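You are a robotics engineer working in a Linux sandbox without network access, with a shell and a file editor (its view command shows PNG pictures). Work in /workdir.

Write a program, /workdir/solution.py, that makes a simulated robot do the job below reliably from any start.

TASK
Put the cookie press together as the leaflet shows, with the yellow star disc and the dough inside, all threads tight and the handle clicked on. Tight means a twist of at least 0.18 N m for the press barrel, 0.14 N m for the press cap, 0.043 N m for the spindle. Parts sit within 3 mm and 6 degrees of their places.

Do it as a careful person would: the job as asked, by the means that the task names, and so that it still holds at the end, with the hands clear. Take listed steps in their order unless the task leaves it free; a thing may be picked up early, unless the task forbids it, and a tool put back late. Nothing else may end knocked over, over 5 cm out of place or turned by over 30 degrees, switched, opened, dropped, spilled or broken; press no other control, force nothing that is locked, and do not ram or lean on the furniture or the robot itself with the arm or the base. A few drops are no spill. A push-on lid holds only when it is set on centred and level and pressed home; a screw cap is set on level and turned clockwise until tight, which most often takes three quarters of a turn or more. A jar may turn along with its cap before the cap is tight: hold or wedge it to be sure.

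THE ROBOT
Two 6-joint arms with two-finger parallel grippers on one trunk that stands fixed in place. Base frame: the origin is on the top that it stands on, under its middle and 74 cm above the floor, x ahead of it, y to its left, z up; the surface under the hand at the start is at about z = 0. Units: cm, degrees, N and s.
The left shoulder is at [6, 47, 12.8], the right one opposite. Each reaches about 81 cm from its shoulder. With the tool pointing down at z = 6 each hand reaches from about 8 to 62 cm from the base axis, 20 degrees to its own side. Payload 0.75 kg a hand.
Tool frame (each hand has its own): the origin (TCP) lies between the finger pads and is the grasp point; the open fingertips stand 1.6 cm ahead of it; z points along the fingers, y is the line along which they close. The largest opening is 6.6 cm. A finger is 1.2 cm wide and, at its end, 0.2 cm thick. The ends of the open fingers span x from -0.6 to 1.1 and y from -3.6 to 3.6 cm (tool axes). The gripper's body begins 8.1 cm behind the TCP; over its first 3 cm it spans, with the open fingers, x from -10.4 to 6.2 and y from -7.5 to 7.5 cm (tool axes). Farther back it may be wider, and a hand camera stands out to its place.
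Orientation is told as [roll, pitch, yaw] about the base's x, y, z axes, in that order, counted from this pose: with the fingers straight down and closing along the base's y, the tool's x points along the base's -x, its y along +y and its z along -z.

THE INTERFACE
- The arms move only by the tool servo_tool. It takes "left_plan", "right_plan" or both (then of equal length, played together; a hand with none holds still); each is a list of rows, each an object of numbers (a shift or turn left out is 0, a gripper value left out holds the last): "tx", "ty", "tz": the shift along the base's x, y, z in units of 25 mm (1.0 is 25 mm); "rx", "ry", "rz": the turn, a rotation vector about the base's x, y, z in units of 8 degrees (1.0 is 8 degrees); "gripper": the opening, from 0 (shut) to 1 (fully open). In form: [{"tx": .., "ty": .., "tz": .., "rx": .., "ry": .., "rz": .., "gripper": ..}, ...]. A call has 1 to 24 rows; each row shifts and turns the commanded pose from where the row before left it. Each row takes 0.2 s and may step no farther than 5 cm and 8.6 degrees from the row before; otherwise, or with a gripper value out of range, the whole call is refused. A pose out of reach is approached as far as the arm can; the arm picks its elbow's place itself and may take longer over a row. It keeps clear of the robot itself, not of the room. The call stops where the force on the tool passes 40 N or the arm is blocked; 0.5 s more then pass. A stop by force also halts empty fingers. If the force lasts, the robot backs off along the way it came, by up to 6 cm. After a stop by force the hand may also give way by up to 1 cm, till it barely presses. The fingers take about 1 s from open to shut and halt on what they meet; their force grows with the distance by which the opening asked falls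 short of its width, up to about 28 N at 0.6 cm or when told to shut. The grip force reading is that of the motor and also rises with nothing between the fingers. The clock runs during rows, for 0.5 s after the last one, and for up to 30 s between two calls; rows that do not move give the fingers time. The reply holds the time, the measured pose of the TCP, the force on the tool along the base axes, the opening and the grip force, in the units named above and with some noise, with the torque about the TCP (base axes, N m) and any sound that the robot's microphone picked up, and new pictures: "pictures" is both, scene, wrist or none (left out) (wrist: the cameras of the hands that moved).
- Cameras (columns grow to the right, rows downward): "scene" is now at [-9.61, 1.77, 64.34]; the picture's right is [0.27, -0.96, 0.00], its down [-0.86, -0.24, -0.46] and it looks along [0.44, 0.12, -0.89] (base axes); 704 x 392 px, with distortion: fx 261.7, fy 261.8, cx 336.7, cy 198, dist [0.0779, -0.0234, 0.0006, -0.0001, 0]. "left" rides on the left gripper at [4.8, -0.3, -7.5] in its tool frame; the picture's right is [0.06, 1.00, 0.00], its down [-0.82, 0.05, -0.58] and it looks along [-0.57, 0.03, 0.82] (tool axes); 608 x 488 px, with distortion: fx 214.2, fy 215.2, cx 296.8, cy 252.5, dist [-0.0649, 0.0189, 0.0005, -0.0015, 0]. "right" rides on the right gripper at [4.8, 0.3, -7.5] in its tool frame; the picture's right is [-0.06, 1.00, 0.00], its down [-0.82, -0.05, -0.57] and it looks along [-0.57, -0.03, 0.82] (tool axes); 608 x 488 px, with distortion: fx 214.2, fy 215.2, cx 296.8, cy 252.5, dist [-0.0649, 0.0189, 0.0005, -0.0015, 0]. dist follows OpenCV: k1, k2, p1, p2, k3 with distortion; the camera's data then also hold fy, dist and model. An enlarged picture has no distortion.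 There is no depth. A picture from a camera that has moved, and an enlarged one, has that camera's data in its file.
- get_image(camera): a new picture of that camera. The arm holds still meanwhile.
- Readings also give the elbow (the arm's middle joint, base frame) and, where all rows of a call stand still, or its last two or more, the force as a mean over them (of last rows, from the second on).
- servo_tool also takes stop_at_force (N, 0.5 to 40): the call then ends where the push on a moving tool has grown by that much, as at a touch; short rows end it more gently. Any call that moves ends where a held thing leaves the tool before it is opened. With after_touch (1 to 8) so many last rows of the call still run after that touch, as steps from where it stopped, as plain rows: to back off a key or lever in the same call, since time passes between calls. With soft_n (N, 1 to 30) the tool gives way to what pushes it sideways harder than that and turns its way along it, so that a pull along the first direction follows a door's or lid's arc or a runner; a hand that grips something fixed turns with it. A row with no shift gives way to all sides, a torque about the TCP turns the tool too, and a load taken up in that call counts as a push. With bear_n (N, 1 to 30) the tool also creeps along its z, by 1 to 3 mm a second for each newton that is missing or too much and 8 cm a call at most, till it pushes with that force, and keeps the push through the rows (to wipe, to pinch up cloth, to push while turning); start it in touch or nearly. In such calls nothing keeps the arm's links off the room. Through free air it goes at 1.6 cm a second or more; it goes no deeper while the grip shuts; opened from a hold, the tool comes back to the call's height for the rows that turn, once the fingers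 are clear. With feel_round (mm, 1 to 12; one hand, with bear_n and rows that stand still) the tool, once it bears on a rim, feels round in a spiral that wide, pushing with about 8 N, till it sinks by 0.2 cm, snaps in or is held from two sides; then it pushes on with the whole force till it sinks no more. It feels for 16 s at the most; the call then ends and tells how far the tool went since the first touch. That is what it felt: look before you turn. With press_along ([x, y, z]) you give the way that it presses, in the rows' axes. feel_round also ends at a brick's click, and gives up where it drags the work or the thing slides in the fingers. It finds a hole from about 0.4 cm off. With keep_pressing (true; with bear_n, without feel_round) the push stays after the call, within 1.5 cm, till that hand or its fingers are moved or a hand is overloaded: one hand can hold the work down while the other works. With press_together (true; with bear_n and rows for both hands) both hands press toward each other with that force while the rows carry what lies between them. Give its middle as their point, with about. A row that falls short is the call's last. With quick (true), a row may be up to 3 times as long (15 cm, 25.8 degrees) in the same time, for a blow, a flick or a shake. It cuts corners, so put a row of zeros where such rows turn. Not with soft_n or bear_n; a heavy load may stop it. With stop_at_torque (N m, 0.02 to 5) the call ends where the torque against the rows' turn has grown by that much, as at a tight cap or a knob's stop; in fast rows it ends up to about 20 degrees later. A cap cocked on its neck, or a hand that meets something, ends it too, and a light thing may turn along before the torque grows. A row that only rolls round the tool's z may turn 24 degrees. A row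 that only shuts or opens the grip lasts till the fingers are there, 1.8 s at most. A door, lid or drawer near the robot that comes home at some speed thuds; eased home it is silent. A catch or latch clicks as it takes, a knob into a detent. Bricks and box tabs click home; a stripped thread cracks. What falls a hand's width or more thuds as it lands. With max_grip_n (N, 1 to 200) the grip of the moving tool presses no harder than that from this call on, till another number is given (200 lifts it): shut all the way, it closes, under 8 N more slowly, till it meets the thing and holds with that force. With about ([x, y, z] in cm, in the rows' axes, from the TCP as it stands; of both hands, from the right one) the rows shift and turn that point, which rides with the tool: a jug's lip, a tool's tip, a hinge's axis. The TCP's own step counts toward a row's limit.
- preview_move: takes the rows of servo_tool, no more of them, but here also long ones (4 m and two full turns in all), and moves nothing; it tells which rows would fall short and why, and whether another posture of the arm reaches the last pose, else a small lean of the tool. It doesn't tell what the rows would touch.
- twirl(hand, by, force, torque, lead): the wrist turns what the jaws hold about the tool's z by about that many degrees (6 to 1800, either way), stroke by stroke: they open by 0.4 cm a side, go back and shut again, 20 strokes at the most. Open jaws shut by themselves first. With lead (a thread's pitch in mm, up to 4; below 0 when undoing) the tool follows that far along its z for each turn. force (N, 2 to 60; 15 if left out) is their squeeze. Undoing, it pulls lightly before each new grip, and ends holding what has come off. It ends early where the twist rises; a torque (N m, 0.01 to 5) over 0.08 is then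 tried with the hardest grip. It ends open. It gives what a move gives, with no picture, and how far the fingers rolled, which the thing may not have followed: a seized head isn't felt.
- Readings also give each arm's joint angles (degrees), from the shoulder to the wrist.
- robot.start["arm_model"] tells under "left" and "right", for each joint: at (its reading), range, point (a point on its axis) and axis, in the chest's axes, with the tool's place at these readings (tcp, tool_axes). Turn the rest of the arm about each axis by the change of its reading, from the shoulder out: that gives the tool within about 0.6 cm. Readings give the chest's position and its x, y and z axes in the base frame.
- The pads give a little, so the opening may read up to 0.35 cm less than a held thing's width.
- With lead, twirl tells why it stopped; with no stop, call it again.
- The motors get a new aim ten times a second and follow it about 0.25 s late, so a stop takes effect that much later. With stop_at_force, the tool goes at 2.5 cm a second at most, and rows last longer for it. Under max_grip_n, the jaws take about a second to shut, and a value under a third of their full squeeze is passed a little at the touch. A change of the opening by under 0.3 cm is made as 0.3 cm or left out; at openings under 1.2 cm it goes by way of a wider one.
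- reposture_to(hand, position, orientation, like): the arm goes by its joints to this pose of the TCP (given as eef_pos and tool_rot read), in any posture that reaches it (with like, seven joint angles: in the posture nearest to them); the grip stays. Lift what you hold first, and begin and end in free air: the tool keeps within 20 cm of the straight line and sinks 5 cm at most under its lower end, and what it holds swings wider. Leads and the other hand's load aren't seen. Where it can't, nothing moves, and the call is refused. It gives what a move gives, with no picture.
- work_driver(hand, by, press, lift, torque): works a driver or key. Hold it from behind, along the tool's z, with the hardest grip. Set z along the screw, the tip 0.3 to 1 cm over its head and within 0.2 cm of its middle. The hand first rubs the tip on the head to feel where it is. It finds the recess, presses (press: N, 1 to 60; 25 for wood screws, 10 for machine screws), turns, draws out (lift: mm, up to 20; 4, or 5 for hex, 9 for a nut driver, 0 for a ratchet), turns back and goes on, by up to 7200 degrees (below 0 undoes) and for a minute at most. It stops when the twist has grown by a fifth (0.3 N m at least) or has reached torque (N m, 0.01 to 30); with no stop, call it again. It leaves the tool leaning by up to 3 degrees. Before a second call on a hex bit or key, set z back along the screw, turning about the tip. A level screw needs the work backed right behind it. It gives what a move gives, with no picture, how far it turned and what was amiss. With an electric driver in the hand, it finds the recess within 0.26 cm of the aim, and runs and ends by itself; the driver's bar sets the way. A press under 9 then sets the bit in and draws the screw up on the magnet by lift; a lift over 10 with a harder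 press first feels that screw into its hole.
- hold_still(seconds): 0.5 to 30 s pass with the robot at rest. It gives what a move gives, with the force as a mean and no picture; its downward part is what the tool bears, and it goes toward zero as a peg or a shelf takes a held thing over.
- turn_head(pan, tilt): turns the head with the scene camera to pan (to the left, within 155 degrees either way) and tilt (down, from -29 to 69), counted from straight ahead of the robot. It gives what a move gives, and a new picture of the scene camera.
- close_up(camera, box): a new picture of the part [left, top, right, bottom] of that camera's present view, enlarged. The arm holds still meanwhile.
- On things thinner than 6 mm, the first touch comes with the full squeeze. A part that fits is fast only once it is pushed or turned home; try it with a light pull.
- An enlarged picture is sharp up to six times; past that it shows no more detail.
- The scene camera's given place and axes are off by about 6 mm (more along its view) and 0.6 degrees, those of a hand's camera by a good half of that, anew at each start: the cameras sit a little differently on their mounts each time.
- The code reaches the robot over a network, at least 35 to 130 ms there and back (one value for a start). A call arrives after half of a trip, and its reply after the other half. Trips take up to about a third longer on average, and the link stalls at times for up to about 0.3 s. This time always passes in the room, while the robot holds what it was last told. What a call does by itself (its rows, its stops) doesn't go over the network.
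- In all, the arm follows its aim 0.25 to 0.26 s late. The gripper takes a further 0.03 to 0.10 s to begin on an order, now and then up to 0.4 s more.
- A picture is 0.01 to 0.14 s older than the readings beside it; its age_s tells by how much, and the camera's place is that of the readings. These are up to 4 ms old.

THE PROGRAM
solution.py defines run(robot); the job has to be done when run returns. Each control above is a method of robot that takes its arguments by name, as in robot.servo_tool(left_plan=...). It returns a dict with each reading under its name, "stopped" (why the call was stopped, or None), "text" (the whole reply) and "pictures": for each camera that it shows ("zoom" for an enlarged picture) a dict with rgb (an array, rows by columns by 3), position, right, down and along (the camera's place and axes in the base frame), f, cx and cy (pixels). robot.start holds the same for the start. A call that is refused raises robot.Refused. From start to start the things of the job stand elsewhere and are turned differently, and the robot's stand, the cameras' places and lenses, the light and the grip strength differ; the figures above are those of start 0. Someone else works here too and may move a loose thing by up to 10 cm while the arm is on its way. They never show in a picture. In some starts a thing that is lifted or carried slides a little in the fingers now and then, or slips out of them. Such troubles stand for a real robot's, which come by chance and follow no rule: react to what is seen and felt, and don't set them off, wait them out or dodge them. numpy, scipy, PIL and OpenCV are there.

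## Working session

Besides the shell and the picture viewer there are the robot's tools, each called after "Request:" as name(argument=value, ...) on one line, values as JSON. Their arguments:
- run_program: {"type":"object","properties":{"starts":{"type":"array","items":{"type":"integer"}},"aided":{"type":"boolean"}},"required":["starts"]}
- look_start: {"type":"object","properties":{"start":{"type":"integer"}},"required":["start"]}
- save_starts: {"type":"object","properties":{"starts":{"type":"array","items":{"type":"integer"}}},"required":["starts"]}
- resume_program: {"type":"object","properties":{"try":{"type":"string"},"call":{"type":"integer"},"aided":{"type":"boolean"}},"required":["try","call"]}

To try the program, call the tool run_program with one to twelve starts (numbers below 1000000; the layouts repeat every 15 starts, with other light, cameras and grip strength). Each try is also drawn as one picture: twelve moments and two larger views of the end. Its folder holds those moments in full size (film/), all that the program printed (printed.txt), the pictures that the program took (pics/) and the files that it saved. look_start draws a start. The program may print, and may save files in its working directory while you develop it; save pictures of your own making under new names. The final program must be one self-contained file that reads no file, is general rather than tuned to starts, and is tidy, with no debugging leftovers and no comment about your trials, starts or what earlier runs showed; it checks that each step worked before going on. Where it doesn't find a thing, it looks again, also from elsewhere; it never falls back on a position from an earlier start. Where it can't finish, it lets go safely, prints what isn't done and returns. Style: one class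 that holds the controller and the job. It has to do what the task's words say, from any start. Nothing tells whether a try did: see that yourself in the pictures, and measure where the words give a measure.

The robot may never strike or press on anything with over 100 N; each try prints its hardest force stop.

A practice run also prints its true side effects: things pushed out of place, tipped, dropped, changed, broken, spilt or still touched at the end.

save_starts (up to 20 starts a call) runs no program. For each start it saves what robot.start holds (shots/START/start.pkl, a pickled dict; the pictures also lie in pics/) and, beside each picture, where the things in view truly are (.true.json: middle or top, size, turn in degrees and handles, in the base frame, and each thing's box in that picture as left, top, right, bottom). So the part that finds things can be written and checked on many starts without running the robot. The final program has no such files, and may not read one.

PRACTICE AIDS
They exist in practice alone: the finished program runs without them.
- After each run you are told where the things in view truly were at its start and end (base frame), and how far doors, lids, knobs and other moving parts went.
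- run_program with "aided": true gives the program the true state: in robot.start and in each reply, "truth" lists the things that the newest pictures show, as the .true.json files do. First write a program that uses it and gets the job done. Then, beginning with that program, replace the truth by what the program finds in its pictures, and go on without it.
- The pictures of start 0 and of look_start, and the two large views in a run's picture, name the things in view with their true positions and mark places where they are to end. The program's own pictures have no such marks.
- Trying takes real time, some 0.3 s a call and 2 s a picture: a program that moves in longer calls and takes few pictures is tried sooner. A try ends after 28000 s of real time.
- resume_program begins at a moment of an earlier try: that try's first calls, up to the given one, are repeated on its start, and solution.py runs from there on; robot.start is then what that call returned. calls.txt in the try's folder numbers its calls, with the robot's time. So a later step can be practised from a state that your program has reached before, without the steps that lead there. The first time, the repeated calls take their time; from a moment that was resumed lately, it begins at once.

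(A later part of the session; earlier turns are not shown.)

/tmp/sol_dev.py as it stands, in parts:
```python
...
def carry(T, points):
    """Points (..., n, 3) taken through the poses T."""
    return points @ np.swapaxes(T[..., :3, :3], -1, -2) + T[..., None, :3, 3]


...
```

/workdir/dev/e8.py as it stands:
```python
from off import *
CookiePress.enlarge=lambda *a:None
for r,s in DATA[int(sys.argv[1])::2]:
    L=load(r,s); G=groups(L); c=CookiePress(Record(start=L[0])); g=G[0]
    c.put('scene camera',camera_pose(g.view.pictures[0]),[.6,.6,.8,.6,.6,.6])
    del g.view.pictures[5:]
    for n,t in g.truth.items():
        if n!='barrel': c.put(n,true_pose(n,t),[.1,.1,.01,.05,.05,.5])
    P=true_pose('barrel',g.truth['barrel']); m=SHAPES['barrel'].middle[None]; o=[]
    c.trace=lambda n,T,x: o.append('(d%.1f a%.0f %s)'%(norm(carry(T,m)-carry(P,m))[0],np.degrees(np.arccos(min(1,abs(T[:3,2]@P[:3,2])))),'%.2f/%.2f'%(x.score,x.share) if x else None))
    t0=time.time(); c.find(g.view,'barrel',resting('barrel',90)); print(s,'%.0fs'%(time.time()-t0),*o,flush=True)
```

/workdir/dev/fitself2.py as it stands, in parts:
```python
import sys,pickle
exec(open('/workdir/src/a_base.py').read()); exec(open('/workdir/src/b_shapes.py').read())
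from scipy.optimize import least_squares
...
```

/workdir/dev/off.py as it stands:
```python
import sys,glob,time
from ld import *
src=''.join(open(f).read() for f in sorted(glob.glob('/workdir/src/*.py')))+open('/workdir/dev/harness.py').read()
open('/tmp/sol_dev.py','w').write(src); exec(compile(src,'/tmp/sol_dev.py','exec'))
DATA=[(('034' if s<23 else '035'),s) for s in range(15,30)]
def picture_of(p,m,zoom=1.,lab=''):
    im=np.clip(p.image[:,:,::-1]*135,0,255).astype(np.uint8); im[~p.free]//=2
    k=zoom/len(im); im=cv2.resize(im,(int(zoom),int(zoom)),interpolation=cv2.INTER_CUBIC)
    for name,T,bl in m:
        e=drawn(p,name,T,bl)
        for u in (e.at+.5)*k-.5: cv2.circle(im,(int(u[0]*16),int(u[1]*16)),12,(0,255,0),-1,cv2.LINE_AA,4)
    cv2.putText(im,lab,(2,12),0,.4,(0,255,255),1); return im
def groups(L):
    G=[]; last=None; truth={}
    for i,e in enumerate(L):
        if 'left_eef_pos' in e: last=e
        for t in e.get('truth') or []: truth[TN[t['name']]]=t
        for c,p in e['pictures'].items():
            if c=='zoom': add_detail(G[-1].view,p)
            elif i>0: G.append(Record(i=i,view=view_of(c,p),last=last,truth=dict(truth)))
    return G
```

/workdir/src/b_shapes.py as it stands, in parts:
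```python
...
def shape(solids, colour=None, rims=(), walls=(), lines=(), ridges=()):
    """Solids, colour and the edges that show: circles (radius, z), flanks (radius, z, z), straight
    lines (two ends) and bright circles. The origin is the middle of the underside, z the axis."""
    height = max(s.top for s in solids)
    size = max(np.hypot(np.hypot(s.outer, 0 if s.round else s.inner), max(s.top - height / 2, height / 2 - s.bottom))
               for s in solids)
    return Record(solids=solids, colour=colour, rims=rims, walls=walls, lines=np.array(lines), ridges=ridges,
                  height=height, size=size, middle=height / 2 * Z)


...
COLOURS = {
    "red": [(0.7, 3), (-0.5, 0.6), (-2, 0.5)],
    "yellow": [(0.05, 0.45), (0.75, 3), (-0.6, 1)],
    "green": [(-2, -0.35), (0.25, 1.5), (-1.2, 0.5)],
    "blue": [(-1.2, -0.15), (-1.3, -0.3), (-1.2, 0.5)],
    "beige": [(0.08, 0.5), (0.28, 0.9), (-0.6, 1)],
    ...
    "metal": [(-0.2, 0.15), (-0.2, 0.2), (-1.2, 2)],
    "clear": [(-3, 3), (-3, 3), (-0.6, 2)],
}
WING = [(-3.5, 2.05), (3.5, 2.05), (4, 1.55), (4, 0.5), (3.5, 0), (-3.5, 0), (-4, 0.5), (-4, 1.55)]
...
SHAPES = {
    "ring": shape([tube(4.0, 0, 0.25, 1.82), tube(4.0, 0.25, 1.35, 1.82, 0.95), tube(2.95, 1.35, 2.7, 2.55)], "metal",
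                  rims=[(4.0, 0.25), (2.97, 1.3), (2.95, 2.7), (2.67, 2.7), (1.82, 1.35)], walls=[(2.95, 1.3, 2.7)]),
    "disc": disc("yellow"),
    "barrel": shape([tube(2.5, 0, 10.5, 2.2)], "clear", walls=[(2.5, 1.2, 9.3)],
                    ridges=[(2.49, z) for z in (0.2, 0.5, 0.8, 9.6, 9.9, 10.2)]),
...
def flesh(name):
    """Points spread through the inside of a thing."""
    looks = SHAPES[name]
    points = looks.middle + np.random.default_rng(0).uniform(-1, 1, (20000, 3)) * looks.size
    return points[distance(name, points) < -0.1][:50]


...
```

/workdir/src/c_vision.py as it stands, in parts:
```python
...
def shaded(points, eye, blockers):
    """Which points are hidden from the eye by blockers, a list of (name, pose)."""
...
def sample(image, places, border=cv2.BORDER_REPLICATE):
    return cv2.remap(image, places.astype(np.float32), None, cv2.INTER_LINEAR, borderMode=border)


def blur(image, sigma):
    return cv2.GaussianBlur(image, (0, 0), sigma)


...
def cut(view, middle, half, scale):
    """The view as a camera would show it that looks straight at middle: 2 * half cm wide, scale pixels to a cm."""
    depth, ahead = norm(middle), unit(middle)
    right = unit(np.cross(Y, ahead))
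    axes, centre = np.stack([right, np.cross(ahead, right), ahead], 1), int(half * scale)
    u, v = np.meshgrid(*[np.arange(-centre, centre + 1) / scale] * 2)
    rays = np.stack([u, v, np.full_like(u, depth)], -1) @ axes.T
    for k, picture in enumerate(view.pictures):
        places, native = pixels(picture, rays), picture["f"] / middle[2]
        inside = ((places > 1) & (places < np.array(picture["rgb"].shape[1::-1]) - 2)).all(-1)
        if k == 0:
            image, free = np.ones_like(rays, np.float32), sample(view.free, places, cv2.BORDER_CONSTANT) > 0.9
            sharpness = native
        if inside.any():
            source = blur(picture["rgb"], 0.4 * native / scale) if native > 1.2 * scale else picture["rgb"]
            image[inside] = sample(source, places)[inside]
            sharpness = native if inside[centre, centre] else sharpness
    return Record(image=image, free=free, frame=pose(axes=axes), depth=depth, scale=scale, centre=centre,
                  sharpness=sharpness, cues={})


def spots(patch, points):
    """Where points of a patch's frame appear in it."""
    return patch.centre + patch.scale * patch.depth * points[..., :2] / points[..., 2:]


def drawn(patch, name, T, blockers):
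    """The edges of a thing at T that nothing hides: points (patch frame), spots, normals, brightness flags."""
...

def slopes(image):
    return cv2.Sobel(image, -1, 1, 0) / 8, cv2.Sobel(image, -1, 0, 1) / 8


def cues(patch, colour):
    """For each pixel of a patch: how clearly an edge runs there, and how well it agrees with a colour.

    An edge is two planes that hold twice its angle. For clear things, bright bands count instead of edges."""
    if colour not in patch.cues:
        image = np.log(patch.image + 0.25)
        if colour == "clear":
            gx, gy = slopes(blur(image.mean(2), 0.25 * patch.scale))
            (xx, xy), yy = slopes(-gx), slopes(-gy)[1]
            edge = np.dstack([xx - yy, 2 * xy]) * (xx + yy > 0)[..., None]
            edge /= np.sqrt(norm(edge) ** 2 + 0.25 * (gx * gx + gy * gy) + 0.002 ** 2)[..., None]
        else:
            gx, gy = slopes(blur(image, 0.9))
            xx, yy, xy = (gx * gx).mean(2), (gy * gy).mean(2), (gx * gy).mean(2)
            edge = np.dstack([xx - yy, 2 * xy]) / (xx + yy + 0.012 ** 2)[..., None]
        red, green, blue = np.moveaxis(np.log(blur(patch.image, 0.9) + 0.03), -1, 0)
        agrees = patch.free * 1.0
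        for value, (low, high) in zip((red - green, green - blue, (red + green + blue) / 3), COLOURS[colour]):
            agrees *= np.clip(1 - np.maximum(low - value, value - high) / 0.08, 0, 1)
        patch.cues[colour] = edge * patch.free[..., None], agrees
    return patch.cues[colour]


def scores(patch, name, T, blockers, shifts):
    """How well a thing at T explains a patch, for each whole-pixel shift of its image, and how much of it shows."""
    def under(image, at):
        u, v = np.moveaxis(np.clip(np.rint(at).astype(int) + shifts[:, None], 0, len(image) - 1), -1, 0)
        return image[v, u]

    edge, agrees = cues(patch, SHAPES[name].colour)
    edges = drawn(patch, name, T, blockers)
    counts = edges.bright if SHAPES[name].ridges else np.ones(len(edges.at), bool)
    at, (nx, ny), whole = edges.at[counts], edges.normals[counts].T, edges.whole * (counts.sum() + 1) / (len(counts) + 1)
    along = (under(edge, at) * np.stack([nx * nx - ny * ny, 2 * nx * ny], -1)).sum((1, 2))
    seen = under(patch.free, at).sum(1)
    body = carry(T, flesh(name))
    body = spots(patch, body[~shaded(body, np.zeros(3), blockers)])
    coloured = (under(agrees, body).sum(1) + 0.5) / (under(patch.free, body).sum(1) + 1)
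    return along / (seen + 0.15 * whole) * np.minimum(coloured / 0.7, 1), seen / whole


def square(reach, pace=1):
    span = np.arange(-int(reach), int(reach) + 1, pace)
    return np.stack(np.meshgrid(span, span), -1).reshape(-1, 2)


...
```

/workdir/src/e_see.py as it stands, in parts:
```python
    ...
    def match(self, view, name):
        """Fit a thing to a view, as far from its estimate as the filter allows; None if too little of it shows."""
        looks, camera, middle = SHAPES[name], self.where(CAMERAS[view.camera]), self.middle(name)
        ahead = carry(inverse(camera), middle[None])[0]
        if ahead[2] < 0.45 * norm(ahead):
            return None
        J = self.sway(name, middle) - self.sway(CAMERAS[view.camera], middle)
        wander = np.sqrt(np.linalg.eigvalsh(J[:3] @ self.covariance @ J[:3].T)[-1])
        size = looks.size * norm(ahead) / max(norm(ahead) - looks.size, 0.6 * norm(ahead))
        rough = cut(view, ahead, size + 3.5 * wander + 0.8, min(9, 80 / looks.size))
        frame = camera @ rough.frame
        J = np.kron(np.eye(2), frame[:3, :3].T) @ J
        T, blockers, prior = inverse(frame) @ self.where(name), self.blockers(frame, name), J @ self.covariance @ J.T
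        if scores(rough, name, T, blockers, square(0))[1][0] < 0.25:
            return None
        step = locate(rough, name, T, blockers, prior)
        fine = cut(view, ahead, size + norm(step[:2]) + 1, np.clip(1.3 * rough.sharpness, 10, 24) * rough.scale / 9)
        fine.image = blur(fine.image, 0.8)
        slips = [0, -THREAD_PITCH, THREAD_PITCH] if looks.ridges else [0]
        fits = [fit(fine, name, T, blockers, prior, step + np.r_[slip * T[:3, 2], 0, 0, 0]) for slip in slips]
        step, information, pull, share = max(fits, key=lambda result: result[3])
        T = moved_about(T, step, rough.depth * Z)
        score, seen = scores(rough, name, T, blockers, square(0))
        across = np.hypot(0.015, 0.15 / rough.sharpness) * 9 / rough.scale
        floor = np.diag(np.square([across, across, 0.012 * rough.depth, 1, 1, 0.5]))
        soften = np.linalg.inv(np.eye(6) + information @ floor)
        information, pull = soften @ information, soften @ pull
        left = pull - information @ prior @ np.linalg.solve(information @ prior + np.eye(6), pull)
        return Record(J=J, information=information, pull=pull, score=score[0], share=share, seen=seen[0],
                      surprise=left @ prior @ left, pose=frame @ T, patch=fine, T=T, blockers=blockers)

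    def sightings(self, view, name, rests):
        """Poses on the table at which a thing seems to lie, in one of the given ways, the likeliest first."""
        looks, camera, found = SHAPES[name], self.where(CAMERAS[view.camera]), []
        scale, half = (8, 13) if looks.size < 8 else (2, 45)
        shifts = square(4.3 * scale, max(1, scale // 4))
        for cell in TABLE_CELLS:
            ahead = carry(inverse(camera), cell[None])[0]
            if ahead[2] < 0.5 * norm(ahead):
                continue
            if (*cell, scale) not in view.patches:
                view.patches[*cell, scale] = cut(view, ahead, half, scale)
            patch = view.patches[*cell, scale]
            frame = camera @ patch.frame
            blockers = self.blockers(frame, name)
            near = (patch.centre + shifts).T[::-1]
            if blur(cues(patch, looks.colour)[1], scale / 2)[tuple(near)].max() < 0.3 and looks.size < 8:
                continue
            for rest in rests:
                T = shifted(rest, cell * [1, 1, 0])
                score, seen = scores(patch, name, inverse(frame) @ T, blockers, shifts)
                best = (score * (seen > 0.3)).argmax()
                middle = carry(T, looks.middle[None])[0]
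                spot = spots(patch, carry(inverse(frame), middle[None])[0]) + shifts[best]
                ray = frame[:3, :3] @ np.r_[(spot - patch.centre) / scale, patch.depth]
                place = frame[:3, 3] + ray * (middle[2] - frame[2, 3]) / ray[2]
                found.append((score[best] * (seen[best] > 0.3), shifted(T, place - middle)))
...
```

View /workdir/pics/m.png

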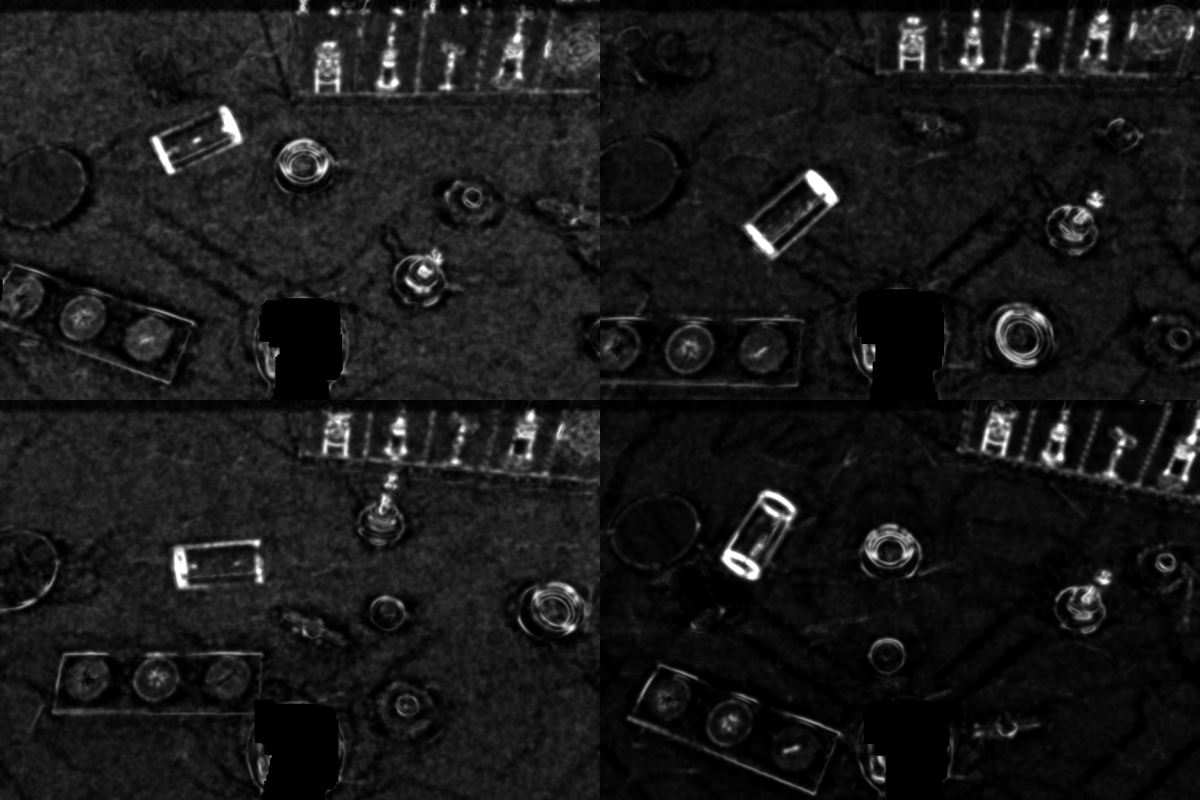

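```bash
cd /workdir; python3 - <<'EOF'
p='src/c_vision.py'; s=open(p).read()
a=s.index('def slopes('); b=s.index('def square(')
s=s[:a]+'''def cues(patch, colour):
    """For each pixel of a patch: how clearly an edge runs there, and how well it agrees with a colour.

    An edge is two planes that hold twice its angle. A clear thing shows by the fine stripes of its threads."""
    if colour not in patch.cues:
        image = np.log(patch.image + 0.25)
        if colour == "clear":
            light = blur(image.mean(2), 0.6)
            peaks, dips = (blur(np.minimum(cv2.morphologyEx(light, kind, np.ones((3, 3))), 0.04), 2)
                           for kind in (cv2.MORPH_TOPHAT, cv2.MORPH_BLACKHAT))
            stripes = np.maximum(np.minimum(peaks, dips) - 0.002, 0)
            agrees = stripes / np.hypot(stripes, 0.007) * patch.free
            edge = agrees[..., None]
        else:
            image = blur(image, 0.9)
            gx, gy = cv2.Sobel(image, -1, 1, 0) / 8, cv2.Sobel(image, -1, 0, 1) / 8
            xx, yy, xy = (gx * gx).mean(2), (gy * gy).mean(2), (gx * gy).mean(2)
            edge = np.dstack([xx - yy, 2 * xy]) * (patch.free / (xx + yy + 0.012 ** 2))[..., None]
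            red, green, blue = np.moveaxis(np.log(blur(patch.image, 0.9) + 0.03), -1, 0)
            agrees = patch.free * 1.0
            for value, (low, high) in zip((red - green, green - blue, (red + green + blue) / 3), COLOURS[colour]):
                agrees *= np.clip(1 - np.maximum(low - value, value - high) / 0.08, 0, 1)
        patch.cues[colour] = edge, agrees
    return patch.cues[colour]


def scores(patch, name, T, blockers, shifts):
    """How well a thing at T explains a patch, for each whole-pixel shift of its image, and how much of it shows."""
    def under(image, at):
        u, v = np.moveaxis(np.clip(np.rint(at).astype(int) + shifts[:, None], 0, len(image) - 1), -1, 0)
        return image[v, u]

    edge, agrees = cues(patch, SHAPES[name].colour)
    edges = drawn(patch, name, T, blockers)
    free = under(patch.free, edges.at)
    seen, (nx, ny) = free.sum(1), edges.normals.T
    if SHAPES[name].colour == "clear":
        along = under(agrees, edges.at[edges.bright]).sum(1)
        return along / (free[:, edges.bright].sum(1) + 0.15 * edges.whole), seen / edges.whole
    along = (under(edge, edges.at) * np.stack([nx * nx - ny * ny, 2 * nx * ny], -1)).sum((1, 2))
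    body = carry(T, flesh(name))
    body = spots(patch, body[~shaded(body, np.zeros(3), blockers)])
    coloured = (under(agrees, body).sum(1) + 0.5) / (under(patch.free, body).sum(1) + 1)
    return along / (seen + 0.15 * edges.whole) * np.minimum(coloured / 0.7, 1), seen / edges.whole


'''+s[b:]
s=s.replace('''            edge = agrees[..., None]
''','').replace('''            agrees = stripes / np.hypot(stripes, 0.007) * patch.free
''','''            edge, agrees = None, stripes / np.hypot(stripes, 0.007) * patch.free
''')
s=s.replace('''            source = blur(picture["rgb"], 0.4 * native / scale) if native > 1.2 * scale else picture["rgb"]
            image[inside] = sample(source, places)[inside]
''','''            softness = round(2 * native / scale) / 5
            if softness not in picture:
                picture[softness] = blur(picture["rgb"], softness) if softness > 0.5 else picture["rgb"]
            image[inside] = sample(picture[softness], places)[inside]
''')
open(p,'w').write(s)
p='src/b_shapes.py'; s=open(p).read()
s=s.replace('''    "clear": [(-3, 3), (-3, 3), (-0.6, 2)],
''','')
s=s.replace("height=height, size=size, middle=height / 2 * Z)","height=height, size=size, middle=height / 2 * Z, scale=12 if ridges else min(9, 80 / size))")
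s=s.replace('''lines (two ends) and bright circles. The origin is the middle of the underside, z the axis."""''','''lines (two ends) and bright circles. The origin is the middle of the underside, z the axis.
    Scale is the number of pixels to a cm at which the thing is sought."""''')
open(p,'w').write(s)
p='src/e_see.py'; s=open(p).read()
s=s.replace("size + 3.5 * wander + 0.8, min(9, 80 / looks.size))","size + 3.5 * wander + 0.8, looks.scale)")
s=s.replace("np.clip(1.3 * rough.sharpness, 10, 24) * rough.scale / 9)","np.clip(1.3 * rough.sharpness, 1.2 * looks.scale, 2.6 * looks.scale))")
s=s.replace("* 9 / rough.scale\n","* max(9 / looks.scale, 1)\n")
s=s.replace('''        scale, half = (8, 13) if looks.size < 8 else (2, 45)
        shifts = square(4.3 * scale, max(1, scale // 4))
''','''        scale, half = looks.scale, 12 if looks.size < 8 else 42
        shifts = square(4.3 * scale, int(scale / 4) + (scale < 4))
''')
s=s.replace('''            if (*cell, scale) not in view.patches:
                view.patches[*cell, scale] = cut(view, ahead, half, scale)
            patch = view.patches[*cell, scale]
            frame = camera @ patch.frame
            blockers = self.blockers(frame, name)
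            near = (patch.centre + shifts).T[::-1]
            if blur(cues(patch, looks.colour)[1], scale / 2)[tuple(near)].max() < 0.3 and looks.size < 8:
                continue
''','''            if (*cell, scale) not in view.patches:
                view.patches[*cell, scale] = cut(view, ahead, half, scale)
            patch = view.patches[*cell, scale]
            if cv2.erode(cues(patch, looks.colour)[1], np.ones((5, 5))).max() < 0.5:
                continue
            frame = camera @ patch.frame
            blockers = self.blockers(frame, name)
''')
open(p,'w').write(s)
EOF
cd dev;  (python3 e8.py 0 & python3 e8.py 1; wait) | sort
```

```text
15 19s (d0.8 a3 0.54/0.83)
16 20s (d0.6 a4 0.72/0.90)
17 22s (d1.1 a2 0.54/0.77)
18 18s (d0.3 a4 0.67/0.89)
19 23s (d0.7 a0 0.65/0.90)
20 18s (d1.7 a3 0.68/0.89)
21 15s (d0.6 a1 0.63/0.91)
22 22s (d1.4 a6 0.67/0.89)
23 16s (d1.6 a2 0.67/0.91)
24 17s (d1.1 a6 0.61/0.76)
25 17s (d0.5 a1 0.67/0.91)
26 19s (d0.5 a6 0.67/0.89)
27 21s (d0.8 a1 0.62/0.87)
28 18s (d1.0 a5 0.68/0.92)
29 18s (d0.9 a4 0.69/0.81)
```

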